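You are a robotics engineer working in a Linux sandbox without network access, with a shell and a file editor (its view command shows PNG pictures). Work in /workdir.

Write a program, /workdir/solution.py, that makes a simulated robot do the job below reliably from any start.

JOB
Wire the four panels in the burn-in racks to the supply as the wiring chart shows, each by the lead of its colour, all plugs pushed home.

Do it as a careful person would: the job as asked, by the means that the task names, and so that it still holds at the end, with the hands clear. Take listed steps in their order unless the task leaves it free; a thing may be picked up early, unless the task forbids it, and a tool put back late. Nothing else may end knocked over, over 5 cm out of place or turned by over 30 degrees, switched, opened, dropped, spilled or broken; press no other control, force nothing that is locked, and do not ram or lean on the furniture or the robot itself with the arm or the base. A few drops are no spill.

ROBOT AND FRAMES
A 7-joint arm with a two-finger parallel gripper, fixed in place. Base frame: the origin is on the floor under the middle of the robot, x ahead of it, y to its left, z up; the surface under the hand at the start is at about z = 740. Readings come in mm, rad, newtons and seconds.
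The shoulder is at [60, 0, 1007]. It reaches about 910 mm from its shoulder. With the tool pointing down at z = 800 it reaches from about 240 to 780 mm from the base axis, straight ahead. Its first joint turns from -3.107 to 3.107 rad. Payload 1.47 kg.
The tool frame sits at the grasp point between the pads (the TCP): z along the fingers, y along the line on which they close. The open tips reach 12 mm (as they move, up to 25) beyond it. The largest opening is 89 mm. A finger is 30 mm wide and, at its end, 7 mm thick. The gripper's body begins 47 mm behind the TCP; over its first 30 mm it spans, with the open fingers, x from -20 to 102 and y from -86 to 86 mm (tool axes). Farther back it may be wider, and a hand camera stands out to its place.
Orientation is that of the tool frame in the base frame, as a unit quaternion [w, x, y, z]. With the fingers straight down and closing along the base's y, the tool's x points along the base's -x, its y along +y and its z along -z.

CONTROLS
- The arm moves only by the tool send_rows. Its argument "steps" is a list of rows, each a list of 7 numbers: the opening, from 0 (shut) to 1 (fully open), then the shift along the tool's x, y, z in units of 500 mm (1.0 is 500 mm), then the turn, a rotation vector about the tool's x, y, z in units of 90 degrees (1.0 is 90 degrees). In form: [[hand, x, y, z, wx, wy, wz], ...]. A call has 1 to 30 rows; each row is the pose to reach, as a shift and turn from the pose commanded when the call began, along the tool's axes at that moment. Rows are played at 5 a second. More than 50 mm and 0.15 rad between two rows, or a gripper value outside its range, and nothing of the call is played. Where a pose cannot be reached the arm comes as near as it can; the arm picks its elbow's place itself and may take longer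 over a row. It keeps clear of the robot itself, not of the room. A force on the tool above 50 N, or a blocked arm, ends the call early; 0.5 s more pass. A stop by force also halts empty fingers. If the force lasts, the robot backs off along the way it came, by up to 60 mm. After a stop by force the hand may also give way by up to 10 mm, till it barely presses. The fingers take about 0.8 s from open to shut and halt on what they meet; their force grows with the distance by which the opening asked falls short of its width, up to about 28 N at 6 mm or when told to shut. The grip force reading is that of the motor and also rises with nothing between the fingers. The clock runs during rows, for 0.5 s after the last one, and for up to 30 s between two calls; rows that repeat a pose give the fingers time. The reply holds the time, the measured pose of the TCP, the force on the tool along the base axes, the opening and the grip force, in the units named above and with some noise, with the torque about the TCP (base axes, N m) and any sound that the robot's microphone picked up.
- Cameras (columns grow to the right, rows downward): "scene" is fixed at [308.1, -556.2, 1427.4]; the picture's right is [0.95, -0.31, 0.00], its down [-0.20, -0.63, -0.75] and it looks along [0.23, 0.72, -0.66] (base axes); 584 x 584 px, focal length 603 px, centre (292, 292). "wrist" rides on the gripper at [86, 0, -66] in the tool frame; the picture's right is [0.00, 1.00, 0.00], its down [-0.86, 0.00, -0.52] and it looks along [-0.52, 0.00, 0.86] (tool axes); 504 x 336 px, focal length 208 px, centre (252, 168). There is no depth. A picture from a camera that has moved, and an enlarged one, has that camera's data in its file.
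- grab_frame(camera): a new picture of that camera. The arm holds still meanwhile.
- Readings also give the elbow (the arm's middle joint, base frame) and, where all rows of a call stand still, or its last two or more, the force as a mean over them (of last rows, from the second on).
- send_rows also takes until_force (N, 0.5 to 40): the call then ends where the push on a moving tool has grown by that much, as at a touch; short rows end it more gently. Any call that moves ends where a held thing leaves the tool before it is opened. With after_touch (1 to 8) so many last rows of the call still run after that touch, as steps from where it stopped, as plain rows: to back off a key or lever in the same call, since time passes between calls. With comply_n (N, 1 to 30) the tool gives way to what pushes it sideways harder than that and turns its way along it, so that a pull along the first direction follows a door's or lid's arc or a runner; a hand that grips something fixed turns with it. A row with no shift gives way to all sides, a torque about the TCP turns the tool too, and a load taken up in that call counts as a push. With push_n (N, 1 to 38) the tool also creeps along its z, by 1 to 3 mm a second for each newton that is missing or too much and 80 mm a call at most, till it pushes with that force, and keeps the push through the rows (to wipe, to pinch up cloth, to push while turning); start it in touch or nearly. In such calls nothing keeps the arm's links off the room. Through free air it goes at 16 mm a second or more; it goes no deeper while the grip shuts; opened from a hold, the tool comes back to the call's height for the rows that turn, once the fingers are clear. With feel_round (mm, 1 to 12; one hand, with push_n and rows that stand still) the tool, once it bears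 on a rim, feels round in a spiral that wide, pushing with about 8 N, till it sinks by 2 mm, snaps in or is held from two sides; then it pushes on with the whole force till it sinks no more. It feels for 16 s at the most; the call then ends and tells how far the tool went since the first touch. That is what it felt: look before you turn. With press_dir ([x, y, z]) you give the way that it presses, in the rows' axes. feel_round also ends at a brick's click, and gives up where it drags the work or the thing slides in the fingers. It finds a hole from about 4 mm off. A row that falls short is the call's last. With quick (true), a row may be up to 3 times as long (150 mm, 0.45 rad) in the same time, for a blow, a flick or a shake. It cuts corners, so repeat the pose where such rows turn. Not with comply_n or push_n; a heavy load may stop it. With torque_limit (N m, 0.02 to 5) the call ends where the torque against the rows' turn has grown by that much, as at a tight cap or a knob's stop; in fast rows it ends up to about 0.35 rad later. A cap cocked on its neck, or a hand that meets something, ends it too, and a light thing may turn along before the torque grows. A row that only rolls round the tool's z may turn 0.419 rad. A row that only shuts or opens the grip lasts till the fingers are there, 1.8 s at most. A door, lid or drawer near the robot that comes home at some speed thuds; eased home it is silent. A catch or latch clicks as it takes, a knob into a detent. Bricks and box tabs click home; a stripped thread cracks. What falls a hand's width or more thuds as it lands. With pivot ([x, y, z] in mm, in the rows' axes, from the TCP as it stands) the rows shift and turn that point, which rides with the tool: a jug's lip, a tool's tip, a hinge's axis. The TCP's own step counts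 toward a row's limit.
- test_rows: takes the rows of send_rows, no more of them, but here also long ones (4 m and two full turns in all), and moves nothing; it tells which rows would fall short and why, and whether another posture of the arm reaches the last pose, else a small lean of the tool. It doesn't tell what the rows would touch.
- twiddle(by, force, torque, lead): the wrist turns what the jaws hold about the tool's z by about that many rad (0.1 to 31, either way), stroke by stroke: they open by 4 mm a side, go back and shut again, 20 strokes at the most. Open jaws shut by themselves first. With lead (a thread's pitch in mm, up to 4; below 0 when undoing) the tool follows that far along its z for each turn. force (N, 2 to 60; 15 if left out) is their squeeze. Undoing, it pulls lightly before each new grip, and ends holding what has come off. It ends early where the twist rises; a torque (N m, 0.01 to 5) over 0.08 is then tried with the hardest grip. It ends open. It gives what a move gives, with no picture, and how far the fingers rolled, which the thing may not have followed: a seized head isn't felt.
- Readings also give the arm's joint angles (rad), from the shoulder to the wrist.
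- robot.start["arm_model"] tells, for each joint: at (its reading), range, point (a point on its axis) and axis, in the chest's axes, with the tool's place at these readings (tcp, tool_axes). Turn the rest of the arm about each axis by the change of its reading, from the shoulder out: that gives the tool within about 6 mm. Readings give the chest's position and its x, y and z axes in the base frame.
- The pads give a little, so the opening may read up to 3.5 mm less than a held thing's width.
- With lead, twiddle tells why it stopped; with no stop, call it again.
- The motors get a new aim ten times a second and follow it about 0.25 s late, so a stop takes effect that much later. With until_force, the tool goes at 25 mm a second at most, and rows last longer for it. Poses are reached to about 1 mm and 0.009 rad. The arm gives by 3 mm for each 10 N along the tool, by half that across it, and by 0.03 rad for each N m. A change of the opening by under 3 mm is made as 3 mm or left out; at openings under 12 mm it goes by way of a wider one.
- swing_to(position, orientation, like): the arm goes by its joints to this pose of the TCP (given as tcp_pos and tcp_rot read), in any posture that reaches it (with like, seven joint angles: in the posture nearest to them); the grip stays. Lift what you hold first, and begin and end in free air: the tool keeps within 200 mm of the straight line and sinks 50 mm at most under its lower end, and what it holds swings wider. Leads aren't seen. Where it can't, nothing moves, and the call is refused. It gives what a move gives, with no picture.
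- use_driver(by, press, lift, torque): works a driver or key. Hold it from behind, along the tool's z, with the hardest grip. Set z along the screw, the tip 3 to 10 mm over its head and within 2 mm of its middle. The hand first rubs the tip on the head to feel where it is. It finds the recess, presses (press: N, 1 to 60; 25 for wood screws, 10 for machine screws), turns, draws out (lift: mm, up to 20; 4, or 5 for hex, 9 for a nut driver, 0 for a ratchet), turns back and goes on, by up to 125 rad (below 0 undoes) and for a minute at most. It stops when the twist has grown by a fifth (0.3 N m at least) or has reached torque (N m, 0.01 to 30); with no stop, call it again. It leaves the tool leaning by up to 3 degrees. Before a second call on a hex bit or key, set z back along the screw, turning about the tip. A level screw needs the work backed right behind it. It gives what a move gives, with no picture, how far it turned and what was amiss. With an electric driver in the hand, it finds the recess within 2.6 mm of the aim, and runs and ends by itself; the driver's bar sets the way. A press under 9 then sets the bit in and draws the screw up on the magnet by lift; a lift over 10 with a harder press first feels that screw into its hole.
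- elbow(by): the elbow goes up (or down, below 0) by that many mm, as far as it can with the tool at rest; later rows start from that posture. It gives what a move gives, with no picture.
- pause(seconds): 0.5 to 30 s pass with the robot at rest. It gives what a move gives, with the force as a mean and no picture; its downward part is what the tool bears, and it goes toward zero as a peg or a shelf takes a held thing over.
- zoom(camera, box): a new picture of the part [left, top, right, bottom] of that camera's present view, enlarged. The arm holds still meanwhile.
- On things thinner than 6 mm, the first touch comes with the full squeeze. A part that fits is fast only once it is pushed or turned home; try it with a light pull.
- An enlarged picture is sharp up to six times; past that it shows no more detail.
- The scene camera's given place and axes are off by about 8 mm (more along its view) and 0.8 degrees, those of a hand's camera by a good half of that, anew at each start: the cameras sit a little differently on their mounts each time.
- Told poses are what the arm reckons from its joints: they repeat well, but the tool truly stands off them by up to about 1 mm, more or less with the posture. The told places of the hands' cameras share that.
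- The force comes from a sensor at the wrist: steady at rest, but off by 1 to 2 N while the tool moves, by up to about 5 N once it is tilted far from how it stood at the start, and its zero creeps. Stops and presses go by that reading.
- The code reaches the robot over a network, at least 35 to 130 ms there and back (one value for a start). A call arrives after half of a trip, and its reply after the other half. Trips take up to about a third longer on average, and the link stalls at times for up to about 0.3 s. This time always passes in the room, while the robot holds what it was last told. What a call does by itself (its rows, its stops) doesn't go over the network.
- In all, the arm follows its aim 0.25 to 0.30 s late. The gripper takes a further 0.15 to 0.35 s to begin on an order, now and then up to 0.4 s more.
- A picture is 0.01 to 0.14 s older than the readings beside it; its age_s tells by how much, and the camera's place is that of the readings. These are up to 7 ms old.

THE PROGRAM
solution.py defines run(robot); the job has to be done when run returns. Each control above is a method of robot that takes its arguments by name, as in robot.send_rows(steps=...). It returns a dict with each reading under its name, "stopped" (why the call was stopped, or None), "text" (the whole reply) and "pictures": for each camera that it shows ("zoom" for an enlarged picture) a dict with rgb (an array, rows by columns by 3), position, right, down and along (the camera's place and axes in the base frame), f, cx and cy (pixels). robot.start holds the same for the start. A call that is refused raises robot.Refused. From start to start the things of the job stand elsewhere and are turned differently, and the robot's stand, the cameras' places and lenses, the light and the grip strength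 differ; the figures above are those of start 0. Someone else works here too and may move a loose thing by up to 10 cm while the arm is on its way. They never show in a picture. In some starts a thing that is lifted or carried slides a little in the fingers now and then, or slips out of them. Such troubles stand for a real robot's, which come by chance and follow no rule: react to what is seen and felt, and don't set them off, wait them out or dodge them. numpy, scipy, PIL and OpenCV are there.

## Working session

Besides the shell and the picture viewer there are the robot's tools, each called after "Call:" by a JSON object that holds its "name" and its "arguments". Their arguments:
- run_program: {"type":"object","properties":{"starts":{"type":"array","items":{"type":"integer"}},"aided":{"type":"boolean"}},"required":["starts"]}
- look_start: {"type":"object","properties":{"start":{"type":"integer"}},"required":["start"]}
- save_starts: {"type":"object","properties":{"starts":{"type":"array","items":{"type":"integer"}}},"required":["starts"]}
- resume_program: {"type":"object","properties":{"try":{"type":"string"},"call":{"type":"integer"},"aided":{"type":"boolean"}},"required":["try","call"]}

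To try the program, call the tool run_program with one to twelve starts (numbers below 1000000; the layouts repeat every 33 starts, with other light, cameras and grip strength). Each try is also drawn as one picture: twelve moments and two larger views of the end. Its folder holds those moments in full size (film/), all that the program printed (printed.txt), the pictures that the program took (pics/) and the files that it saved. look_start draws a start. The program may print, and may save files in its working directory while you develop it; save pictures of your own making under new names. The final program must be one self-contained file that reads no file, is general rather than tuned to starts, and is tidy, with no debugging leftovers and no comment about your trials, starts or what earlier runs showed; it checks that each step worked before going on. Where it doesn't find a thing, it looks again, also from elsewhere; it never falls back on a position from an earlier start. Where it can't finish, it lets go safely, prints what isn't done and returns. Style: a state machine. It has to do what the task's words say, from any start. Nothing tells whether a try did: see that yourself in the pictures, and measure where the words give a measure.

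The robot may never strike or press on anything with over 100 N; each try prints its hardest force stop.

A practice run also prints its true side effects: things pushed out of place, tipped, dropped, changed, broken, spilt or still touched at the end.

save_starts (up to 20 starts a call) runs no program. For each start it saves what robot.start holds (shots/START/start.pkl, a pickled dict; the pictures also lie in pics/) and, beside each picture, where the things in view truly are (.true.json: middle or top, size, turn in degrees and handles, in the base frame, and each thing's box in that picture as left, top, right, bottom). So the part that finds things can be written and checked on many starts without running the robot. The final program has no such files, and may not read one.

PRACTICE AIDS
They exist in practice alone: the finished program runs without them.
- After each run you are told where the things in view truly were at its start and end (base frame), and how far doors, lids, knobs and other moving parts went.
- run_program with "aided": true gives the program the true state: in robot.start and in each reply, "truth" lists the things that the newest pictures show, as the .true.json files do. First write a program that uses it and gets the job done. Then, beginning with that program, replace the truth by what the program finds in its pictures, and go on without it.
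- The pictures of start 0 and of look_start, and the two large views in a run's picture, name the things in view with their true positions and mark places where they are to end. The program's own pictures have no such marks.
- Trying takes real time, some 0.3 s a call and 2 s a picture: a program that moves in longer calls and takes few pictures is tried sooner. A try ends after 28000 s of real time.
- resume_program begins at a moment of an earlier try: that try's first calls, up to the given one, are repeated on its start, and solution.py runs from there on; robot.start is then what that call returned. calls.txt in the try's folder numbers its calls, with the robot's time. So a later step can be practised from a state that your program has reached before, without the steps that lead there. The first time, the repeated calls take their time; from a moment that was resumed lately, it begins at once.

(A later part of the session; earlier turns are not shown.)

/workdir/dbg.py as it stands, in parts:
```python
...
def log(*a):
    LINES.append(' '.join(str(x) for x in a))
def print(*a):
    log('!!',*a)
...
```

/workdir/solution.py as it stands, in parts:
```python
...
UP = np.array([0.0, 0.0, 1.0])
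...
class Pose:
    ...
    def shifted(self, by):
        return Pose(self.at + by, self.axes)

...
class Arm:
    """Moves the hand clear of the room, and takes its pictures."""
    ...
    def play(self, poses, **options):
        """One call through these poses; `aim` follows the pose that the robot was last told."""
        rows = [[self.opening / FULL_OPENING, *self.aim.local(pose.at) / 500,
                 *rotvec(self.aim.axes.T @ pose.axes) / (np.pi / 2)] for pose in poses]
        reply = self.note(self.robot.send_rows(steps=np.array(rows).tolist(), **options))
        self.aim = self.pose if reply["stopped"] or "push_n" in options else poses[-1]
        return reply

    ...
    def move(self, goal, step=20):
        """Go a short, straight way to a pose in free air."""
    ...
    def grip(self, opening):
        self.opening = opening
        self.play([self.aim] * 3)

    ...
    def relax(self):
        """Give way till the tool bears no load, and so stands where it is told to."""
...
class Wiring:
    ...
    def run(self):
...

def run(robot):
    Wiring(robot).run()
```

View /workdir/v/a.png

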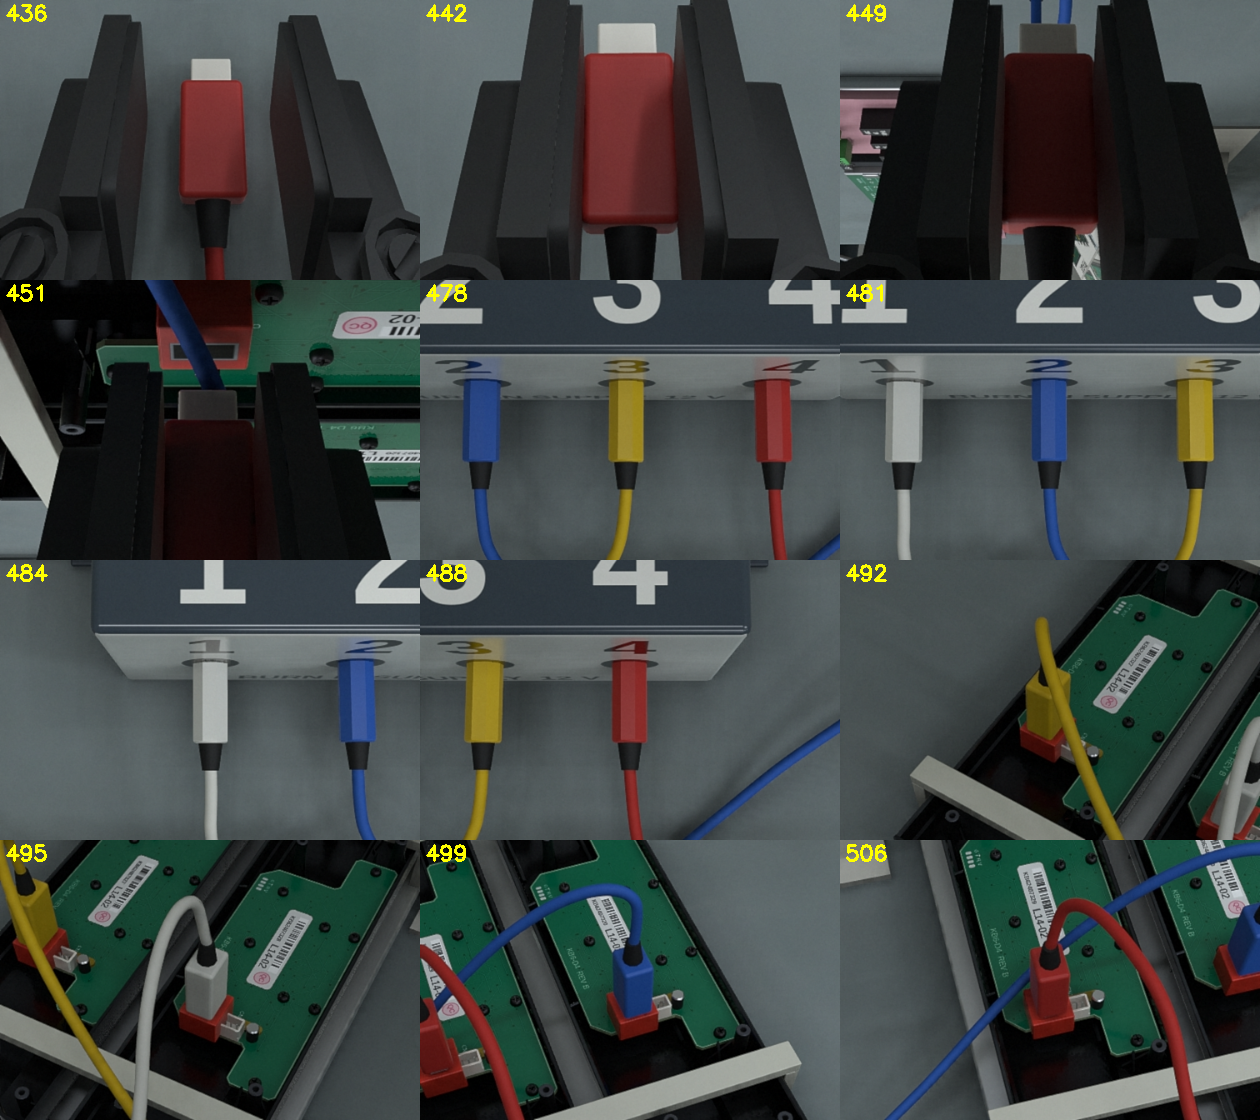

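```bash
cd /workdir && python3 - <<'E'
import cv2,numpy as np
a=cv2.imread('runs/057_start8073/pics/506_zoom.png');b=cv2.imread('runs/057_start8073/pics/499_zoom.png')
print(a.shape)
A=cv2.resize(a[90:260,170:340],None,fx=3.5,fy=3.5,interpolation=cv2.INTER_CUBIC)
B=cv2.resize(b[130:300,0:170],None,fx=3.5,fy=3.5,interpolation=cv2.INTER_CUBIC)
cv2.imwrite('v/a.png',np.clip(np.hstack([A,B]).astype(float)*1.5,0,255).astype(np.uint8))
E
grep -n "SIGHT_TOLERANCE\|NEARLY_HOME\|FIRST_PUSH" solution.py | head; sed -n '/    def press/,/    def relax/p' solution.py; sed -n '/^def way_in/,/^def /p' solution.py;  sed -n '/    def come_in/,/    def /p' solution.py; sed -n '/    def regrasp/,/    def load/p' solution.py
```

```text
(336, 504, 3)
1264:FIRST_PUSH = {"round": 16, "flat": 25}
1265:SIGHT_TOLERANCE, NEARLY_HOME = {"round": 1.5, "flat": 3.3}, 4.5
1527:        if task.snapped and out <= NEARLY_HOME:
1591:        if arm.press(home, way, FIRST_PUSH[shape.kind]):
1640:            if out > min(SIGHT_TOLERANCE[task.kind] + 1.5 * task.regrasps, NEARLY_HOME):
1663:                if np.median(measures) < SIGHT_TOLERANCE[task.kind]:
    def press(self, target, way, most):
        """Steer the tool along the line through the target, then push straight on; tells whether a plug snapped in.

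        The push goes on past the snap till the tool stands, or up to that force.
        The arm gives sideways under a push, so each step also takes away the side force.
        """
        before, snapped = self.pose.at - way, False
        for _ in range(25):
            force, miss = self.force - self.unloaded, target.at - self.pose.at
            push, snapped = -force @ way, self.heard("snap") or snapped
            if (snapped and (self.pose.at - before) @ way < 0.7) or push > most or miss @ way < -5:
                break
            if push < 3.5 and miss @ way > 3:
                step = 2 * way + 0.7 * (miss - (miss @ way) * way)
            else:
                step = 3.5 * way + 0.35 * (force + push * way)
            before = self.pose.at
            self.play([self.aim.shifted(step)])
        self.relax()
        return self.heard("snap") or snapped

    def relax(self):
def way_in(arm, goal, opening):
    """The tool's poses that come to the goal along the fingers, so that no lead is swept up."""
    reached = itertools.takewhile(lambda pose: arm.chain.solve(pose) is not None, way_out(arm, goal, opening, 100))
    return [goal, *reached][::-1]


# ---------------------------------------------------------------- the job

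MOST_SURVEYS, MOST_FAILURES, MOST_INSPECTIONS = 6, 24, 8
LOOK_DOWN = 31
FIRST_PUSH = {"round": 16, "flat": 25}
SIGHT_TOLERANCE, NEARLY_HOME = {"round": 1.5, "flat": 3.3}, 4.5


class Wiring:
    """A state machine: each state is a method that returns the next one."""

    def __init__(self, robot):
        self.robot, self.arm = robot, Arm(robot)
        self.supply, self.tasks, self.task = None, [], None
        self.held = None
        self.surveys = self.inspections = self.troubles_holding = 0

    def run(self):
        state = self.survey
        while state:
            try:
                state = state()
            except (Trouble, self.robot.Refused) as trouble:
                print(f"{state.__name__}: {trouble}")
                state = self.recover

    # -- learning the station

    def survey(self):
        """Find the racks and the supply, read their labels and the chart, and list the tasks."""
        arm, nudge = self.arm, self.surveys
        self.surveys += 1
        racks = self.sight_racks(nudge)
        supply = (racks[0] + racks[1]) / 2 + [-31, -9, 10]
        self.furnish([Pose(rack + 5 * UP, np.eye(3)) for rack in racks], Pose(supply, np.eye(3)))
        chart = read_chart(arm.look(supply + [215, 0, 50], 420 + 20 * nudge, 0, 68 + 12 * (nudge % 2), 1.5))
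        sightings, lean = [], 6 * (nudge % 3)
        left, right, holes = ([0, 1], racks[0]), ([2, 3], racks[1]), ([4, 5, 6, 7], supply)
        for (numbers, place), far, yaw, tilt in (
                (holes, 230, 0, 48 + lean), (left, 250, 70, 45 - lean), (left, 240, -115, lean - 20),
                (holes, 240, -140, -12), (right, 250, -75, 45 - lean), (right, 240, 110, lean - 15),
                (holes, 240, 140, -12)):
            view = arm.look(place, far + 10 * nudge, yaw, tilt, 2, short=90 if yaw == 0 else 8 * nudge)
            uv = find_holes(view) if place is supply else find_slots(view, place)
            if uv is not None:
                sightings.append((view, numbers, uv))
        if chart is None or any(sum(numbers[0] == first for _, numbers, _ in sightings) < 2 for first in (0, 2, 4)):
            raise Trouble("the chart or some sockets could not be made out")
        places, miss = triangulate(arm.mount, sightings, np.repeat([SLOT_HEIGHT, HOLE_HEIGHT], 4))
        if miss > 0.7:
            raise Trouble("the pictures of the sockets disagree")
        self.list_tasks(chart, places, [view for view, _, _ in sightings])
        return self.choose

    def sight_racks(self, nudge):
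        """Rough places of the two racks, the left one first, looked for from several places over the bench."""
        for side in (130, -130, 330, -330):
            bench = np.array([560.0, side + 40 * (0, 1, -1)[nudge % 3], TABLE])
            self.arm.go_to_one_of([camera_on(bench, 460 + 15 * nudge, 0, 38)])
            racks = sorted(find_racks(self.arm.picture()), key=lambda rack: -rack[1])
            if len(racks) == 2:
                return racks
        raise Trouble("the two racks are not in sight")

    def furnish(self, racks, supply):
        self.arm.room = Room()
        for rack in racks:
            self.arm.room.add_rack(rack)
        self.arm.room.add_supply(supply.shifted((TABLE - supply.at[2]) * UP))
        self.supply = supply

    def list_tasks(self, chart, places, views):
        groups = [places[:2], places[2:4], places[4:]]
        *racks, supply = [Pose(group.mean(axis=0), turn(UP, yaw_of(group[0] - group[-1]) - 90)) for group in groups]
        self.furnish(racks, supply)
        slots = [Pose(places[k], racks[k // 2].axes @ turn([0, 1, 0], 90) @ turn([1, 0, 0], 90)) for k in range(4)]
        holes = [Pose(place, supply.axes) for place in places[4:]]
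        panels = assign([np.max([label_scores(view, place + rack.axes @ [-98, -15, -32], -18 * rack.axes[:, 1],
                                              14 * rack.axes[:, 0], "ABCD") for view in views], axis=0)
                         for place, rack in zip(places, np.repeat(racks, 2))], "ABCD")
        channels = assign([np.max([label_scores(view, hole.at + 28 * UP, -16 * hole.axes[:, 1], 14 * UP, "1234", True)
                                   for view in views], axis=0) for hole in holes], "1234")
        if not panels or not channels:
            raise Trouble("the labels could not be read")
        print("chart:", ", ".join(" ".join(row) for row in chart))
        rounds, flats = [], {}
        for panel, colour, channel in chart:
            near = Task(f"{colour} lead to channel {channel}", colour, "round", holes[channels.index(channel)])
            far = Task(f"{colour} lead to panel {panel}", colour, "flat", slots[panels.index(panel)], other_end=near)
            near.other_end = flats[panels.index(panel)] = far
            rounds.append(near)
        flats[1].after, flats[2].after = flats[0], flats[3]
        rounds.sort(key=lambda task: -np.linalg.norm(task.socket.at - task.other_end.socket.at))
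        self.tasks = rounds + [flats[k] for k in (0, 1, 3, 2)]

    # -- finding a plug

    def choose(self):
        """The supply's ends first; in each rack the outer panel first, as the hand leans over the inner one."""
        waiting = [task for task in self.tasks if not task.done and task.failures < MOST_FAILURES]
        if not waiting or self.arm.heard("pop"):
            return self.inspect if self.inspections < MOST_INSPECTIONS else self.withdraw
        waiting = [task for task in waiting if task.kind == waiting[0].kind and task.after not in waiting]
        self.task = task = min(waiting, key=lambda task: task.put_off)
        return self.regrasp if task.at_socket else self.locate if task.seen else self.search

    def overviews(self):
        """Pictures of the bench from above, beginning where the plug was last known to be."""
        arm, middle, known = self.arm, self.supply.at[1], self.task.last_place
        spots = [(500, middle + side) for side in (0, 230, -230)]
        spots += [(x, middle + side) for x, sides in ((620, (-160, 160)), (480, (-420, 420))) for side in sides]
        if known is not None:
            spots.insert(0, (np.clip(known[0], 470, 560), known[1]))
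        for x, y in spots:
            spot = np.array([x, y + 12 * (self.task.failures % 3), TABLE])
            if self.task.within_reach(spot, 200):
                arm.go_to_one_of(camera_on(spot - [90, 0, 0], far, 0, tilt)
                                 for far in (400, 350) for tilt in (25, 10, 40, -5))
                yield arm.picture(spot, 1.6)

    def search(self):
        """Look over the bench, noting every plug that is still to be wired; failing that, note where the lead ends."""
        task, sightings = self.task, []
        for view in self.overviews():
            for colour in COLOURS:
                self.note_plugs(view, [end for end in self.tasks if end.colour == colour and not end.done])
            if task.seen:
                return self.locate
            sightings.append(PlugFinder(view, task.colour).patches(self.arm.room, LEAD_THICKNESS / 2, 0.8, 3.5))
        lead = np.array([place for place in agreed(sightings) if task.within_reach(place)])
        if len(lead) and (task.last_place is None or np.linalg.norm(lead - task.last_place, axis=1).min() > 150):
            start = lead.mean(axis=0) if task.other_end.last_place is None else task.other_end.last_place
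            task.last_place = lead[along_lead(start, lead, lead).argmax()]
        if task.last_place is None:
            raise Trouble(f"the {task.colour} lead is not in sight")
        return self.tow

    def note_plugs(self, view, ends):
        if all(task.seen for task in ends):
            return
        for pose in PlugFinder(view, ends[0].colour).plugs(self.arm.room):
            known = [task.seen.at for task in ends if task.seen] + [at for task in ends for at in task.false_places]
            if ends[0].within_reach(pose.at) and all(np.linalg.norm(place - pose.at) > 15 for place in known):
                close = PlugFinder(self.arm.picture(pose.at, 5), ends[0].colour)
                plug = identify([close], pose, [task.kind for task in ends])
                for task in ends:
                    if plug.sure and task.kind == plug.shape.kind and not task.seen:
                        task.seen = plug.pose

    def locate(self):
        """Measure the plug from straight above and from the side, and plan the grip."""
        arm, task = self.arm, self.task
        rough, task.seen = task.seen, None
        yaw = yaw_of(rough.axes[:, 0])
        arm.go_to_one_of(camera_on(rough.at, far, yaw + more, LOOK_DOWN + lean)
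                         for lean in (0, 20) for more in (0, 90, -90, 180) for far in (190, 230))
        above = PlugFinder(arm.picture(rough.at, 2.5), task.colour)
        found = min(above.plugs(arm.room), key=lambda pose: np.linalg.norm(pose.at - rough.at), default=rough)
        arm.go_to_one_of(arm.aim.shifted(side * found.axes[:, 1] + rise * UP)
                         for rise in (0, 40) for side in (90, -90, 60, -60))
        finders = [above, PlugFinder(arm.picture(found.at, 4), task.colour)]
        plug = identify(finders, found, [end.kind for end in (task, task.other_end) if not end.done])
        if not plug.sure:
            task.false_places, task.last_place = (*task.false_places, rough.at), rough.at
            return self.search
        if plug.shape.kind != task.kind:
            task.other_end.seen = plug.pose
            raise Trouble("the plug there is the lead's other end")
        task.plug, task.seen, task.last_place = plug, plug.pose, plug.pose.at
        task.bench = PlugFinder(arm.picture(), task.colour)
        task.plan, grip = plan_grasp(arm, task)
        if grip is None or covered(finders, plug) or task.failures % 3 == 2:
            return self.tow
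        task.grasp = raised(grip, 3.6) if crowded(above, plug) else grip
        return self.grasp

    def tow(self):
        """Pinch the lead near a plug that the hand cannot get at, and draw the plug out onto the open bench."""
        arm, task = self.arm, self.task
        plug, task.last_place, task.seen, task.false_places = task.last_place, None, None, ()
        inward = np.sign(self.supply.at[1] - plug[1])
        spot = np.array([np.clip(plug[0] - 40, 440, self.supply.at[0] - 70), plug[1], TABLE])
        spot[1] += inward * (60 + 50 * min(len(task.bad_pinches), 2))
        views = []
        for shift in ([0, 0, 0], [-100, 0, 0], [0, 100 * inward, 0]):
            arm.go_to_one_of(camera_on(spot + shift - [back, 0, 0], far, 0, tilt)
                             for back in (0, 40) for far in (320, 370) for tilt in (LOOK_DOWN, 45, 15))
            views.append(arm.picture(spot, 1.4))
        grip = plan_pinch(arm, views, task, plug)
        task.bad_pinches = (plug if grip is None else grip.at, *task.bad_pinches[:3])
        if grip is None:
            raise Trouble("no free piece of the lead is in sight")
        path, place = plan_tow(arm, task, grip, plug, PlugFinder(views[1], task.colour).cluttered)
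        arm.grip(PINCH_OPENING)
        arm.travel(grip.shifted(45 * UP))
        arm.descend(grip)
        arm.grip(0)
        if arm.width < 0.8:
            raise Trouble("the fingers missed the lead")
        if any(arm.touch(pose, 4, 15) for pose in path[1:-1]):
            raise Trouble("the lead does not come freely")
        arm.touch(path[-1], 4, 15)
        task.failures, task.last_place, task.bad_pinches = task.failures + 1, place, ()
        arm.grip(24)
        arm.slip_out(way_out(arm, arm.aim, arm.opening, 70))
        return self.search

    # -- wiring it

    def grasp(self):
        """Take the plug off the bench; where another lead comes with it, grip higher or tow the plug away first."""
        arm, task = self.arm, self.task
        shape, pose = task.plug.shape, task.plug.pose
        arm.grip(shape.opening)
        arm.travel(task.grasp.shifted(40 * UP))
        if arm.touch(task.grasp.shifted(14 * UP), 6, 13):
            raise Trouble("something is under the hand")
        again = fit_plug([PlugFinder(arm.picture(pose.at, 3), task.colour)], shape, pose, [2, 2, 0, 0, 0, 4])
        if again.contrast < 0.24 or np.linalg.norm(again.pose.at - pose.at) > 2.5:
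            raise Trouble("the plug has moved")
        task.bad_grips = (task.grasp.at, *task.bad_grips[:3])
        arm.descend(task.grasp)
        arm.grip(0)
        for gap in (3.6, 4.8):
            if arm.width > shape.width + 0.9:
                arm.grip(shape.opening)
                arm.play([raised(arm.aim, gap)])
                arm.grip(0)
        if not 10.5 < arm.width < 20.5:
            raise Trouble(f"the fingers closed to {arm.width} mm")
        self.held, self.troubles_holding = between_pads(arm.pose.inverse() @ pose), 0
        snagged = arm.touch(arm.aim.shifted(40 * UP), 8, 10) and arm.width > 10
        finder = self.look_at_held()
        if snagged or trapped(finder, shape, arm.pose @ self.held):
            arm.set_down()
            self.held = None
            arm.grip(shape.opening)
            arm.slip_out(way_out(arm, arm.aim, arm.opening, 70))
            return self.tow
        task.bad_grips = ()
        if task.plan is None or not -0.7 < arm.width - shape.width < 0.9:
            task.failures += 1
            return self.lay_down
        self.check_held(finder)
        return self.carry

    def regrasp(self):
        """Take hold of a plug that stands out of its socket, and push it home, or draw it back to insert it anew."""
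        arm, task = self.arm, self.task
        task.regrasps += 1
        shapes = [ROUND] if task.kind == "round" else [FLAT, FLAT_ON_EDGE]
        plans = [plan for shape in shapes for plan in insertions(arm, task, shape)[:1]]
        out = self.sticks_out(task)
        if not plans or np.isinf(out) or task.regrasps % 5 == 0:
            task.at_socket = False
            return self.search
        task.plan = plan = plans[task.regrasps // 3 % len(plans)]
        task.plug = replace(task.plug, shape=plan.shape, pose=resting(task.plug.pose, plan.shape))
        task.grasp, way = task.plug.pose @ plan.grip, plan.seat.axes[:, 0]
        path = way_in(arm, plan.seat.shifted(-out * way) @ plan.grip, plan.shape.opening)
        arm.grip(plan.shape.opening)
        arm.travel(path[0])
        arm.come_in(path)
        arm.grip(0)
        if abs(arm.width - plan.shape.width) > 1.5:
            raise Trouble(f"the fingers closed to {arm.width} mm")
        self.held, self.troubles_holding = plan.grip.inverse(), 0
        if task.snapped and out <= NEARLY_HOME:
            arm.press(plan.seat @ plan.grip, way, 22)
            return self.release
        arm.draw_out(-way, 4 - out)
        arm.heard("pop")
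        return self.insert

    def lay_down(self):
        """Put the held plug back on the bench, on a spot where it can be taken well."""
        arm, task = self.arm, self.task
        spot, path = plan_lay_down(arm, task)
        arm.travel(path[0], self.load())
        for pose in path[1:]:
            arm.move(pose, 15)
        arm.touch(path[-1].shifted(-13.5 * UP))
        arm.grip(30)
        self.held, task.seen, task.last_place = None, spot, spot.at
        arm.move(arm.aim.shifted(45 * UP))
        return self.choose

    def load(self):
        shape = self.task.plug.shape
        return self.held.point(np.concatenate([shape.tip, shape.body]))

    def look_at_held(self):
        return PlugFinder(self.arm.picture(self.arm.pose.point(self.held.at), 4), self.task.colour)

    def check_held(self, finder):
        """See that the plug sits between the fingers as it was taken; tells how far it is to the side."""
        arm, shape = self.arm, self.task.plug.shape
        expected = arm.pose @ self.held
        plug, slid = (fit_plug([finder], shape, expected, [far, 0.5, far, 0, 2 * far, 1]) for far in (0.7, 3))
        if slid.contrast > plug.contrast + 0.1:
            plug = slid
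        if plug.contrast < 0.23 or abs(arm.width - shape.width) > 1.5:
            raise Trouble("the plug is not seen in the fingers")
        if np.linalg.norm(np.cross(plug.pose.at - expected.at, unit(expected.at - finder.view.eye.at))) > 3.8:
            raise Trouble("the plug has slid in the fingers")
        return expected.local(plug.pose.at)[1]

    def tool_for(self, plug_pose):
        return plug_pose @ self.held.inverse()

    def carry(self):
        """Bring the plug before its socket, and line it up by sight."""
        arm, shape, seat = self.arm, self.task.plan.shape, self.task.plan.seat
        path = way_in(arm, self.tool_for(seat.shifted(-(shape.tip_length + 8) * seat.axes[:, 0])), shape.width)
        arm.travel(path[0], self.load())
        aside = self.check_held(self.look_at_held())
        arm.come_in(path)
        if shape.kind == "flat":
            aside -= block_offset(arm.picture(seat.at, 4), seat.shifted((HALF_LENGTH + 2.5) * seat.axes[:, 0]))
        self.held = self.held.shifted(0.7 * np.clip(aside, -2.5, 2.5) * self.held.axes[:, 1])
        return self.insert

    def short_of_home(self):
        """How far the tool still has to go, with the plug in the fingers as it was taken."""
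        return -self.task.plan.seat.local(self.arm.pose.point(self.held.at))[0]

    def insert(self):
        """Push the plug home till it snaps; where it misses its socket, feel for that first."""
        arm, shape, seat = self.arm, self.task.plan.shape, self.task.plan.seat
        home, way = self.tool_for(seat), seat.axes[:, 0]
        arm.heard("snap")
        if arm.press(home, way, FIRST_PUSH[shape.kind]):
            return self.release
        if self.short_of_home() > 2:
            tip = self.held.point([HALF_LENGTH + shape.tip_length, 0, 0])
            arm.play([arm.aim] * 3, push_n=12, feel_round=4, pivot=tip.tolist(),
                     press_dir=(arm.aim.axes.T @ way).tolist())
            found = arm.pose.shifted(self.short_of_home() * way)
            arm.relax()
            if (np.linalg.norm(found.at - home.at) < 4.5 and arm.press(found, way, 26)) or arm.heard("snap"):
                return self.release
        if shape.kind == "flat" and np.linalg.norm(arm.pose.at - home.at) < 4:
            return self.push_on
        raise Trouble("the plug did not snap in")

    def push_on(self):
        """Where the fingers meet the socket with the plug nearly home, grip it farther back and push again."""
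        arm, shape, seat = self.arm, self.task.plan.shape, self.task.plan.seat
        plug, way = plug_at(self.look_at_held(), shape, seat), seat.axes[:, 0]
        out = -seat.local(plug.pose.at)[0]
        if plug.contrast > 0.3 and out < 3.3:
            arm.grip(shape.width + 5)
            arm.move(arm.aim.shifted(-max(out - self.short_of_home(), 2.5) * way))
            arm.grip(0)
            if arm.press(arm.pose.shifted(3 * way), way, 22):
                return self.release
        raise Trouble("the plug did not snap in")

    def release(self):
        arm, task = self.arm, self.task
        arm.grip(task.plan.shape.opening)
        self.held = None
        task.done = task.snapped = True
        task.at_socket, task.seen, task.last_place = False, None, task.socket.at
        for other in self.tasks:
            other.put_off = False
        arm.aim = arm.pose
        path = way_out(arm, arm.aim, arm.opening, 90 if task.kind == "round" else 130)
        hole = task.other_end.socket if task.kind == "flat" else task.socket
        arm.room.add_plug(task, task.socket, hole.point([-80, 0, 0]))
        arm.slip_out(path)
        return self.choose

    # -- checking, and ending

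    def inspect(self):
        """Check by sight that every wired plug is still home; each further push on a plug lessens the doubt."""
        self.inspections += 1
        for task in (task for task in self.tasks if task.done):
            out = self.sticks_out(task)
            if out > min(SIGHT_TOLERANCE[task.kind] + 1.5 * task.regrasps, NEARLY_HOME):
                print(f"inspect: the {task.name} is not home")
                task.done, task.at_socket = False, np.isfinite(out)
                del self.arm.room.plugs[task]
        waiting = any(not task.done and task.failures < MOST_FAILURES for task in self.tasks)
        return self.choose if waiting else self.withdraw

    def sticks_out(self, task):
        """How far the plug stands out of its socket, as a leaning one does; endless if it is not seen there.

        A plug that does not look home is measured from further sides.
        """
        seat, measures = task.seats(task.shape)[0], []
        for turned in (0, 35, -35):
            if task.kind == "round":
                view = self.arm.look(seat.at, 210, turned, 38, 4)
            else:
                view = self.arm.look(seat.at, 190, yaw_of(seat.at) + turned, 60, 4, short=70)
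            finder = PlugFinder(view, task.colour)
            plug = plug_at(finder, task.shape, seat)
            if plug.contrast > (0.27 if finder.shows(plug.pose) else 0.43):
                leans = plug.pose.axes[:, 0] @ seat.axes[:, 0] < np.cos(np.radians(7))
                measures.append(max(-seat.local(plug.pose.at)[0], 5 if leans else 0))
                if np.median(measures) < SIGHT_TOLERANCE[task.kind]:
                    break
        return np.median(measures) if measures else np.inf

    def recover(self):
        """Free the hand, and go on with what can be done."""
        arm, task = self.arm, self.task
        if task is None:
            return self.survey if self.surveys < MOST_SURVEYS else self.finish
        task.failures += 1
        task.put_off = True
        if task.failures > 2 * MOST_FAILURES:
            return self.finish
        if self.held is not None:
            place = arm.pose.point(self.held.at)
            task.seen, task.last_place = None, place * [1, 1, 0] + TABLE * UP
            task.at_socket, task.snapped = np.linalg.norm(place - task.socket.at) < 35, False
            self.troubles_holding += 1
            if arm.width > 10 and (not task.at_socket or arm.draw_out(-task.socket.axes[:, 0], 30)):
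                task.at_socket = False
                if self.troubles_holding < 3:
                    return self.lay_down
                arm.set_down()
        self.held = None
        if arm.opening < FULL_OPENING:
            arm.grip(max(arm.opening, 28))
            arm.back_off()
        return self.choose

    def withdraw(self):
        """Take the hand well clear of the leads; should a plug be heard to come out meanwhile, go back to it."""
        self.arm.go_to_one_of([camera_on(np.array([self.supply.at[0] - 100, self.supply.at[1], TABLE]), 460, 0, 38)])
        return self.inspect if self.arm.heard("pop") and self.inspections < MOST_INSPECTIONS else self.finish

    def finish(self):
        """End with the fingers open, and tell what is not done."""
        if self.arm.opening < 28:
            with contextlib.suppress(self.robot.Refused):
                self.arm.grip(28)
        for name in [task.name for task in self.tasks if not task.done] if self.tasks else ["any of the wiring"]:
            print("not done:", name)
        return None


def between_pads(pose):
    def come_in(self, path):
        """Follow the path gently to a socket, and note the force with which the tool ends, unloaded."""
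        if self.play(path, until_force=7)["stopped"]:
            raise Trouble("something is in the way to the socket")
        self.unloaded = self.force

    def grip(self, opening):
    def regrasp(self):
        """Take hold of a plug that stands out of its socket, and push it home, or draw it back to insert it anew."""
        arm, task = self.arm, self.task
        task.regrasps += 1
        shapes = [ROUND] if task.kind == "round" else [FLAT, FLAT_ON_EDGE]
        plans = [plan for shape in shapes for plan in insertions(arm, task, shape)[:1]]
        out = self.sticks_out(task)
        if not plans or np.isinf(out) or task.regrasps % 5 == 0:
            task.at_socket = False
            return self.search
        task.plan = plan = plans[task.regrasps // 3 % len(plans)]
        task.plug = replace(task.plug, shape=plan.shape, pose=resting(task.plug.pose, plan.shape))
        task.grasp, way = task.plug.pose @ plan.grip, plan.seat.axes[:, 0]
        path = way_in(arm, plan.seat.shifted(-out * way) @ plan.grip, plan.shape.opening)
        arm.grip(plan.shape.opening)
        arm.travel(path[0])
        arm.come_in(path)
        arm.grip(0)
        if abs(arm.width - plan.shape.width) > 1.5:
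            raise Trouble(f"the fingers closed to {arm.width} mm")
        self.held, self.troubles_holding = plan.grip.inverse(), 0
        if task.snapped and out <= NEARLY_HOME:
            arm.press(plan.seat @ plan.grip, way, 22)
            return self.release
        arm.draw_out(-way, 4 - out)
        arm.heard("pop")
        return self.insert

    def lay_down(self):
        """Put the held plug back on the bench, on a spot where it can be taken well."""
        arm, task = self.arm, self.task
        spot, path = plan_lay_down(arm, task)
        arm.travel(path[0], self.load())
        for pose in path[1:]:
            arm.move(pose, 15)
        arm.touch(path[-1].shifted(-13.5 * UP))
        arm.grip(30)
        self.held, task.seen, task.last_place = None, spot, spot.at
        arm.move(arm.aim.shifted(45 * UP))
        return self.choose

    def load(self):
```

View /workdir/v/a.png

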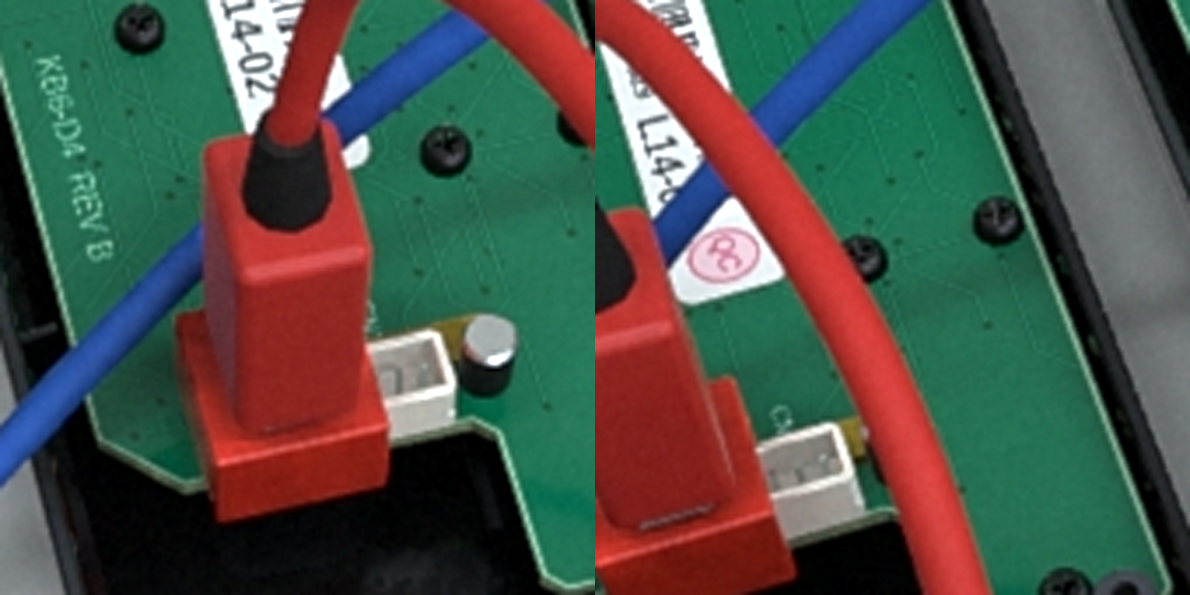

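```bash
cd /workdir && sed -n '/^class Arm/,/    def touch/p' solution.py | head -110; grep -n "    def relax" -A12 solution.py; grep -n "    def grip" -A12 solution.py; python3 - <<'E'
s=open('old/solution_final_056.py').read()
s=s[:s.index('def run(robot):')]
s+='''def run(robot):
    arm = Arm(robot)
    way = -UP
    def tell(tag):
        r = robot.zoom(camera="wrist", box=[189, 170, 315, 254])
        t = [x for x in r.get("truth", []) if "flat red" in str(x.get("name"))]
        print(tag, np.round(arm.pose.at, 2), np.round(arm.force, 1), arm.width, t)
    arm.unloaded = arm.force
    print(np.round(arm.pose.axes, 2))
    tell("held")
    w = arm.width
    arm.grip(w + 5)
    tell("open")
    arm.move(arm.aim.shifted(-2.5 * way))
    arm.grip(0)
    tell("regripped")
    arm.unloaded = arm.force
    for k in range(5):
        arm.play([arm.aim.shifted(1.5 * way)])
        tell(f"push{k}")
        if -(arm.force - arm.unloaded) @ way > 20:
            break
    arm.relax()
    arm.grip(w + 8)
    tell("end")
'''
open('solution.py','w').write(s)
E
```

```text
class Arm:
    """Moves the hand clear of the room, and takes its pictures."""

    def __init__(self, robot):
        self.robot, self.chain, self.room, self.mount = robot, Chain(robot.start), Room(), Mount()
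        self.sounds = []
        self.note(robot.start)
        self.aim, self.opening, self.unloaded = self.pose, FULL_OPENING, self.force

    def note(self, reply):
        axes = Rotation.from_quat(np.roll(reply["tcp_rot"], -1)).as_matrix()
        self.pose = Pose(np.array(reply["tcp_pos"], float), axes)
        self.joints, self.width = np.array(reply["joint angles"]), reply["gripper_width"]
        self.force = np.array(reply["wrist_force"], float)
        self.sounds += [str(reply["heard"])] if reply.get("heard") else []
        return reply

    def heard(self, sound):
        """Whether that sound was picked up since it was last asked for."""
        before, self.sounds = self.sounds, [heard for heard in self.sounds if sound not in heard]
        return before != self.sounds

    def play(self, poses, **options):
        """One call through these poses; `aim` follows the pose that the robot was last told."""
        rows = [[self.opening / FULL_OPENING, *self.aim.local(pose.at) / 500,
                 *rotvec(self.aim.axes.T @ pose.axes) / (np.pi / 2)] for pose in poses]
        reply = self.note(self.robot.send_rows(steps=np.array(rows).tolist(), **options))
        self.aim = self.pose if reply["stopped"] or "push_n" in options else poses[-1]
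        return reply

    def arrived(self, goal):
        miss = self.pose.inverse() @ goal
        return np.linalg.norm(miss.at) < 2 and np.linalg.norm(rotvec(miss.axes)) < 0.025

    def move(self, goal, step=20):
        """Go a short, straight way to a pose in free air."""
        for _ in range(3):
            stopped = self.play(line(self.aim, goal, step))["stopped"]
            if stopped:
                raise Trouble(f"a move ended early: {stopped}")
            if self.arrived(goal):
                return
            self.aim = self.pose
        raise Trouble("the hand does not get to its goal")

    def touch(self, goal, force=4, step=3):
960:    def relax(self):
961-        """Give way till the tool bears no load, and so stands where it is told to."""
962-        self.play([Pose(self.pose.at, self.aim.axes)])
963-        for _ in range(4):
964-            if np.linalg.norm(self.force - self.unloaded) < 4:
965-                break
966-            self.play([self.aim.shifted(0.5 * (self.force - self.unloaded))])
967-        self.aim = Pose(self.pose.at, self.aim.axes)
968-
969-    def draw_out(self, way, length):
970-        """Pull straight along the way till the tool has come that far; tells whether it has."""
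971-        start, freed = self.pose.at, False
972-        for _ in range(25):
862:    def grip(self, opening):
863-        self.opening = opening
864-        self.play([self.aim] * 3)
865-
866-    def hops(self, goal, last, level):
867-        """Postures that rise to the level, take the wrist straight across and come down.
868-
869-        Each comes with whether the way to it leads across.
870-        """
871-        start, end = (pose.shifted(max(level - pose.at[2], 0) * UP) for pose in (self.aim, goal))
872-        across = end.point(WRIST) - start.point(WRIST)
873-        count = int(np.ceil(max(np.linalg.norm(across) / 200, np.abs(last - self.joints).max() / 1.2, 1)))
874-        rises, sinks = level > self.aim.at[2] + 1, level > goal.at[2] + 1
```

Call:
{"name": "resume_program", "arguments": {"try": "057_start8073", "call": 424, "aided": true}}

```text
start 8073: the program ran to its end; ended at 558 s after 20 calls; force stops 0; side effects: burn blue lead is still touched; picture: runs/058_start8073/film.png
truly, at the start (base frame, mm): red test lead middle [448.0, -24.0, 742.0]; flat red plug middle [506.0, -279.0, 746.0], turned -93.0 degrees; round red plug middle [388.0, 231.0, 746.0], turned 15.0 degrees; yellow test lead middle [478.0, 125.0, 742.0]; flat yellow plug middle [450.0, 385.0, 746.0], turned -136.0 degrees; round yellow plug middle [506.0, -135.0, 746.0], turned 8.0 degrees; blue test lead middle [572.0, -19.0, 742.0]; flat blue plug middle [548.0, -279.0, 746.0], turned -130.0 degrees; round blue plug middle [596.0, 242.0, 746.0], turned -4.0 degrees; white test lead middle [542.0, 163.0, 743.0]; flat white plug middle [504.0, 421.0, 746.0], turned -105.0 degrees; round white plug middle [580.0, -97.0, 747.0], turned -24.0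 degrees
truly, at the end (base frame, mm): red test lead middle [569.0, -119.0, 786.0]; flat red plug middle [686.0, -175.0, 789.0], turned 89.0 degrees; round red plug middle [642.0, 8.0, 780.0], turned -85.0 degrees; yellow test lead middle [603.0, 254.0, 786.0]; round yellow plug middle [642.0, 56.0, 780.0], turned 97.0 degrees; blue test lead middle [639.0, -77.0, 772.0]; flat blue plug middle [685.0, -256.0, 789.0], turned 90.0 degrees; round blue plug middle [642.0, 104.0, 780.0], turned -80.0 degrees; white test lead middle [564.0, 251.0, 785.0]; flat white plug middle [685.0, 353.0, 789.0], turned 90.0 degrees; round white plug middle [642.0, 152.0, 779.0], turned 129.0 degrees; wiring chart middle [890.0, 85.0, 908.0], turned -91.0 degrees; terminal block middle [513.0, -568.0, 764.0], turned -90.0 degrees
[[ 0.01  1.   -0.01]
 [ 0.91 -0.01 -0.42]
 [-0.42 -0.01 -0.91]]
held [ 686.2 -156.   801.4] [-1.1  0.5  3.6] 14.8 [{'name': 'flat red plug', 'centre': [686.0, -175.0, 791.0], 'size': [12.0, 15.0, 42.0], 'yaw': 89.0, 'tilt': 1, 'foot_top_z': [770.0, 811.0]}]
open [ 686.3 -156.2  799.9] [0.2 0.8 0.8] 20.0 [{'name': 'flat red plug', 'centre': [686.0, -175.0, 791.0], 'size': [12.0, 15.0, 42.0], 'yaw': 89.0, 'tilt': 1, 'foot_top_z': [770.0, 811.0]}]
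regripped [ 686.2 -156.   804.1] [-0.2  0.7  0.5] 14.8 [{'name': 'flat red plug', 'centre': [686.0, -175.0, 790.0], 'size': [12.0, 15.0, 42.0], 'yaw': 89.0, 'tilt': 1, 'foot_top_z': [770.0, 811.0]}]
push0 [ 686.3 -156.   804.1] [-0.9  1.   2.4] 14.8 [{'name': 'flat red plug', 'centre': [686.0, -175.0, 790.0], 'size': [12.0, 15.0, 42.0], 'yaw': 89.0, 'tilt': 1, 'foot_top_z': [770.0, 811.0]}]
push1 [ 686.3 -155.9  804. ] [-2.3  1.4  5.9] 14.8 [{'name': 'flat red plug', 'centre': [686.0, -175.0, 790.0], 'size': [12.0, 15.0, 42.0], 'yaw': 89.0, 'tilt': 1, 'foot_top_z': [770.0, 811.0]}]
push2 [ 686.3 -155.9  803.9] [-3.1  1.5  7.1] 14.8 [{'name': 'flat red plug', 'centre': [686.0, -175.0, 790.0], 'size': [12.0, 15.0, 42.0], 'yaw': 89.0, 'tilt': 1, 'foot_top_z': [770.0, 811.0]}]
push3 [ 686.4 -155.8  803.6] [-4.1  1.7  8.6] 14.8 [{'name': 'flat red plug', 'centre': [686.0, -175.0, 790.0], 'size': [12.0, 15.0, 42.0], 'yaw': 89.0, 'tilt': 1, 'foot_top_z': [769.0, 811.0]}]
push4 [ 686.5 -156.   802.9] [-5.2  2.1 10.3] 14.8 [{'name': 'flat red plug', 'centre': [686.0, -175.0, 789.0], 'size': [12.0, 15.0, 42.0], 'yaw': 89.0, 'tilt': 1, 'foot_top_z': [768.0, 810.0]}]
end [ 686.4 -156.   802.9] [-0.1  0.8  0.6] 22.8 [{'name': 'flat red plug', 'centre': [686.0, -175.0, 789.0], 'size': [12.0, 15.0, 42.0], 'yaw': 89.0, 'tilt': 0, 'foot_top_z': [769.0, 810.0]}]
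```

```bash
cd /workdir && cp solution.py t_resume.py && cp old/solution_final_056.py solution.py
```

```text
(no output)
```

```bash
cd /workdir; cat mk.sh; grep -n "def insert" -A36 src/h_job.py; ls runs | sed 's/_.*//' | uniq -c | tail -12 | tr '\n' ' '; echo; grep -h -i "short\|snap" runs/05[0-2]_start*/printed.txt | head -20
```

```text
#!/bin/bash
# ./mk.sh dev | final
cd /workdir
python - "$@" <<'P'
import glob,sys,re
s='\n\n\n'.join(open(f).read().strip('\n') for f in sorted(glob.glob('src/*.py')))+'\n'
if sys.argv[1]=='dev':
    body=s[s.index('class Wiring'):]
    names=sorted(set(re.findall(r'(?:return|if .* else|state =) self\.(\w+)\b(?![.(\[])',body))&set(re.findall(r'def (\w+)\(self\):',body)))
    s+='STATES=%r\n'%names+open('dbg.py').read()
    if sys.argv[2:]: s+='\nRESUME=(%r,%s,%s)\n'%('/workdir/runs/'+sys.argv[2],sys.argv[3],sys.argv[4])
open('solution.py','w').write(s); compile(s,'solution.py','exec')
P
327:    def insert(self):
328-        """Push the plug home till it snaps; where it misses its socket, feel for that first."""
329-        arm, shape, seat = self.arm, self.task.plan.shape, self.task.plan.seat
330-        home, way = self.tool_for(seat), seat.axes[:, 0]
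331-        arm.heard("snap")
332-        if arm.press(home, way, FIRST_PUSH[shape.kind]):
333-            return self.release
334-        if self.short_of_home() > 2:
335-            tip = self.held.point([HALF_LENGTH + shape.tip_length, 0, 0])
336-            arm.play([arm.aim] * 3, push_n=12, feel_round=4, pivot=tip.tolist(),
337-                     press_dir=(arm.aim.axes.T @ way).tolist())
338-            found = arm.pose.shifted(self.short_of_home() * way)
339-            arm.relax()
340-            if (np.linalg.norm(found.at - home.at) < 4.5 and arm.press(found, way, 26)) or arm.heard("snap"):
341-                return self.release
342-        if shape.kind == "flat" and np.linalg.norm(arm.pose.at - home.at) < 4:
343-            return self.push_on
344-        raise Trouble("the plug did not snap in")
345-
346-    def push_on(self):
347-        """Where the fingers meet the socket with the plug nearly home, grip it farther back and push again."""
348-        arm, shape, seat = self.arm, self.task.plan.shape, self.task.plan.seat
349-        plug, way = plug_at(self.look_at_held(), shape, seat), seat.axes[:, 0]
350-        out = -seat.local(plug.pose.at)[0]
351-        if plug.contrast > 0.3 and out < 3.3:
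352-            arm.grip(shape.width + 5)
353-            arm.move(arm.aim.shifted(-max(out - self.short_of_home(), 2.5) * way))
354-            arm.grip(0)
355-            if arm.press(arm.pose.shifted(3 * way), way, 22):
356-                return self.release
357-        raise Trouble("the plug did not snap in")
358-
359-    def release(self):
360-        arm, task = self.arm, self.task
361-        arm.grip(task.plan.shape.opening)
362-        self.held = None
363-        task.done = task.snapped = True
      6 047       4 048      10 049       8 050       1 051       6 052       4 053       7 054      10 055      10 056      10 057       1 058 
```

```bash
cd /workdir && cat dbg.py | head -70; for r in 049 050 052; do f=$(ls -d runs/${r}_start* | head -1); ls $f; done; f=$(ls -d runs/049_start* | head -1); grep -n -B3 -A3 "release" $f/log.txt 2>/dev/null | tail -30; cat lg.sh
```

```text
# ======== development only
import pickle, time
np.set_printoptions(precision=1, suppress=True, linewidth=200)
LOG=[]; LINES=[]; CALLS=[]; CAP=1500
RESUME=None; HOOK=lambda W:None
class Stop(BaseException): pass
_print=print
def log(*a):
    LINES.append(' '.join(str(x) for x in a))
def print(*a):
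    log('!!',*a)
class Spy:
    def __init__(s,r): s.r=r; s.start=r.start; s.Refused=r.Refused; s.n=0; s.truth={}; s.tag=''; s.last=r.start; s.npic=0
    def __getattr__(s,name):
        f=getattr(s.r,name)
        def call(**k):
            if s.n>=CAP: raise Stop()
            s.n+=1
            try: d=f(**k)
            except s.Refused as e:
                s.n-=1; CALLS.append((s.n,s.tag,name,k,None)); log('      #%d REFUSED'%s.n,name,str(e)[:40],np.array(k.get('position',[])),np.round(s.last['joint angles'],1),np.round(k.get('like',[]),1)); raise
            CALLS.append((s.n,s.tag,name,k,{a:b for a,b in d.items() if a not in('pictures','truth')}))
            if 'tcp_pos' in d: s.last=d
            t=d.get('truth')
            if t: s.truth={x['name']:x for x in (t['things'] if isinstance(t,dict) else t)}
            for c,p in (d.get('pictures') or {}).items():
                LOG.append(dict(p,n=s.n,tag=s.tag,tcp=s.last['tcp_pos'],rot=s.last['tcp_rot'],w=s.last['gripper_width'],truth=s.truth,held=W.held and (W.held.at,W.held.axes),task=W.task and W.task.name,mount=(W.arm.mount.error.at,W.arm.mount.error.axes)))
            if d.get('heard') not in(None,'snap') or (d.get('stopped') and 'until_force' not in k and 'feel_round' not in k): log('      #%d'%s.n,'heard',d.get('heard'),(d.get('stopped') or '')[:150],d['wrist_force'])
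            if name=='swing_to':
                dq=np.array(d['joint angles'])-k['like']
                if np.abs(dq).max()>0.3: log('      #%d swing dq'%s.n,dq,np.array(k['like']))
            if name in('send_rows','swing_to'):
                extra=[l for l in d['text'].split('\n') if l.split(':')[0] not in('clock','tcp_pos','tcp_rot','wrist_force','wrist_torque','gripper_width','grasp_force','joint angles','elbow','chest position','chest axes',"joints allow a turn about the tool's z of",'stops so far','mean force','heard','stopped','truth')]; extra=[e[:110] for e in extra]
                if extra and not d['stopped']: log('      #%d'%s.n,str(extra)[:120],np.round(d['joint angles'],1))
            return d
        return call
def pdiff(a,b):
    return '%s %s'%(a.local(b.at),np.degrees(rotvec(a.axes.T@b.axes)))
_fit=fit_plug
def fit_plug(finders,shape,pose,spread):
    r=_fit(finders,shape,pose,spread)
    if W.robot.tag not in('search','locate') and list(spread)!=[3,2.5,0,0,0,8]: log('      fit#%d'%W.robot.n,shape.kind,shape.width,'%.2f %.2f'%(r.contrast,r.coloured),pdiff(pose,r.pose))
    LOG[-1].setdefault('fits',[]).append((shape.kind,shape.width,pose.at,pose.axes,r.pose.at,r.pose.axes,r.contrast,r.coloured))
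    return r
SHOTS=0
def shots(s):
    s.arm.picture(); v=View(s.robot.start['pictures']['scene'],Mount()); u=np.clip(v.project(s.task.socket.at+[0,0,30]),60,524).astype(int)
    s.robot.zoom(camera='scene',box=[int(u[0])-60,int(u[1])-60,int(u[0])+60,int(u[1])+60])
def wrap(name):
    f=getattr(Wiring,name)
    def g(s):
        s.robot.tag=name; n=s.robot.n
        if name not in('choose',): log('#%d %s %s'%(n,name,s.task.name if s.task and name in('locate','search','tow','regrasp') else ''))
        try:
            r=f(s)
            if name=='release' and s.task.kind=='flat' and SHOTS: shots(s)
        finally:
            if name=='survey' and s.tasks: log('   mount',s.arm.mount.error.at,[t.socket.at for t in s.tasks[::4]])
            if name=='locate' and s.task.plug and s.task.seen: 
                t=s.robot.truth.get('%s %s plug'%(s.task.kind,s.task.colour))
                log('   at',s.task.plug.pose.at,'yaw %.0f'%yaw_of(s.task.plug.pose.axes[:,0]),t and (t['centre'],t['yaw']),s.task.plug.shape.width,'tilt',s.task.plan and round(np.degrees(np.arccos(min(1,-s.task.plan.grip.axes[2,2])))))
            if name=='grasp': log('   width',s.arm.width)
        return r
    g.__name__=name; setattr(Wiring,name,g)
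for _n in STATES: wrap(_n)
def run(robot):
    global W
    global CAP
    t=time.process_time()
calls.pkl
calls.txt
film
film.png
log.pkl
log.txt
pics
printed.txt
solution.py
calls.pkl
calls.txt
film
film.png
log.pkl
log.txt
pics
printed.txt
solution.py
calls.pkl
calls.txt
film
film.png
log.pkl
log.txt
pics
printed.txt
solution.py
94-#265 insert 
95-      press [-0.5 -0.3  0. ] [0.  0.1 0.1] True
96:#278 release 
97-#280 locate blue lead to panel D
98-   at [ 430.1 -155.5  746. ] yaw -102 ([431.0, -155.0, 746.0], -172.0) 15.0 tilt 55
99-#289 grasp 
--
108-      block 0.4
109-#305 insert 
110-      press [ 0.4 -0.1 -0.5] [ 0.1 -0.1 -0. ] True
111:#318 release 
112-#320 search red lead to panel C
113-#326 locate red lead to panel C
114-      #332 REFUSED swing_to it found no way there; nothing moved [314.5 -93.9 919.1] [-1.  -0.8  0.5  2.8  1.   0.8 -1.1] [-1.3 -1.   0.7  2.8  0.8  1.3 -1.1]
--
125-      block 0.8
126-#359 insert 
127-      press [ 1.  -0.3  0.3] [ 0.1  0.1 -0.1] True
128:#371 release 
129-#373 inspect 
130-      fit#377 round 12.0 0.57 1.00 [-0.3 -0.4  0.1] [ 3.4  0.2 -0.7]
131-      fit#377 round 12.0 0.58 1.00 [ 3.7 -0.4  0.3] [ 2.5  0.9 -0.4]
--
179-   out red lead to channel 4 2.270574130626487 [641.0, 58.0, 780.0]
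180-      shut 11.5 tips 33.2
181-      press [-0.8 -0.4 -1.1] [0.1 0.1 0.1] False
182:#435 release 
183-#437 inspect 
184-      fit#442 round 12.0 0.57 1.00 [-0.6 -0.3 -0.1] [ 0.9  0.2 -0.7]
185-      fit#442 round 12.0 0.58 1.00 [ 3.4 -0.2  0.3] [ 4.7  0.6 -0.4]
#!/bin/bash
grep -v "fit#\|width\|block\|^   out.* 0\.\|swing dq\|   to \[\|pinched\|shut 1[125]\|grasp $\|carry $\|insert $" runs/$1_start$2/log.txt | cut -c1-100 | sed 's/ lead to channel / /; s/ lead to panel / /; s/yaw.*) / /; s/\] \[.*\] True/] T/' | awk '{printf "%s | ", $0} /release|recover|inspect $/ {print ""}' | sed 's/  */ /g' | cut -c1-700
```

```bash
cd /workdir && grep -n "press" dbg.py; python3 - <<'E'
import glob,re,numpy as np
xs=[]
for f in sorted(glob.glob('runs/04[3-9]_start*/log.txt')+glob.glob('runs/05[0-2]_start*/log.txt')):
    flat=False;st=''
    for l in open(f):
        if ' lead to ' in l and l.startswith('#'): flat='panel' in l
        if l.startswith('#'): st=l.split()[1]; n=0
        m=re.match(r'\s+press \[(.*?)\] \[.*\] (\w+)',l)
        if m:
            n+=1
            if flat and m[2]=='True': xs.append((st,n,[float(x) for x in m[1].split()],f.split('/')[1]))
a=np.array([x[2] for x in xs if x[:2]==('insert',1)])
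print(len(a),np.percentile(a,[0,5,25,50,75,90,95,100],axis=0).T.round(1))
print([(x[0],x[1],x[2][0]) for x in xs if x[:2]!=('insert',1)])
print([(x[2][0],x[3]) for x in xs if x[:2]==('insert',1) and abs(x[2][0])>1.4])
E
```

```text
4:np.set_printoptions(precision=1, suppress=True, linewidth=200)
103:_press=Arm.press
104:def press(s,target,way,most):
106:    r=_press(s,target,way,most); log('      press'+'2'*(most==26),pdiff(W.task.plan.seat,s.pose@W.held),r); return r
107:Arm.press=press
170 [[-4.1 -0.9 -0.1  0.4  1.2  1.7  2.2  6.1]
 [-1.3 -0.7 -0.3 -0.1  0.2  0.3  0.5  1. ]
 [-1.9 -1.2 -0.6 -0.2  0.3  0.9  1.1  2.6]]
[('push_on', 1, -1.4), ('push_on', 1, -5.8), ('push_on', 1, -1.2), ('push_on', 1, -2.2), ('push_on', 1, -0.2), ('push_on', 1, 3.6), ('push_on', 2, 0.8), ('push_on', 1, -2.0)]
[(6.1, '043_start104'), (3.5, '043_start104'), (3.0, '043_start104'), (4.9, '043_start3'), (5.8, '043_start3'), (2.4, '043_start41'), (2.2, '043_start41'), (-2.1, '044_start102'), (-1.5, '044_start107'), (1.6, '044_start143'), (1.8, '046_start148'), (1.5, '046_start150'), (2.4, '046_start150'), (-2.3, '049_start166'), (-4.1, '049_start166'), (2.0, '049_start167'), (2.2, '049_start167'), (1.7, '049_start169'), (1.6, '049_start170'), (1.7, '049_start20'), (2.0, '049_start54'), (-1.8, '050_start166'), (1.6, '050_start168'), (1.8, '050_start55'), (2.0, '050_start55'), (1.6, '050_start57'), (1.6, '050_start57'), (1.7, '052_start166'), (1.9, '052_start199'), (1.5, '052_start199'), (1.7, '052_start234'), (1.8, '052_start57'), (2.3, '052_start57')]
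```

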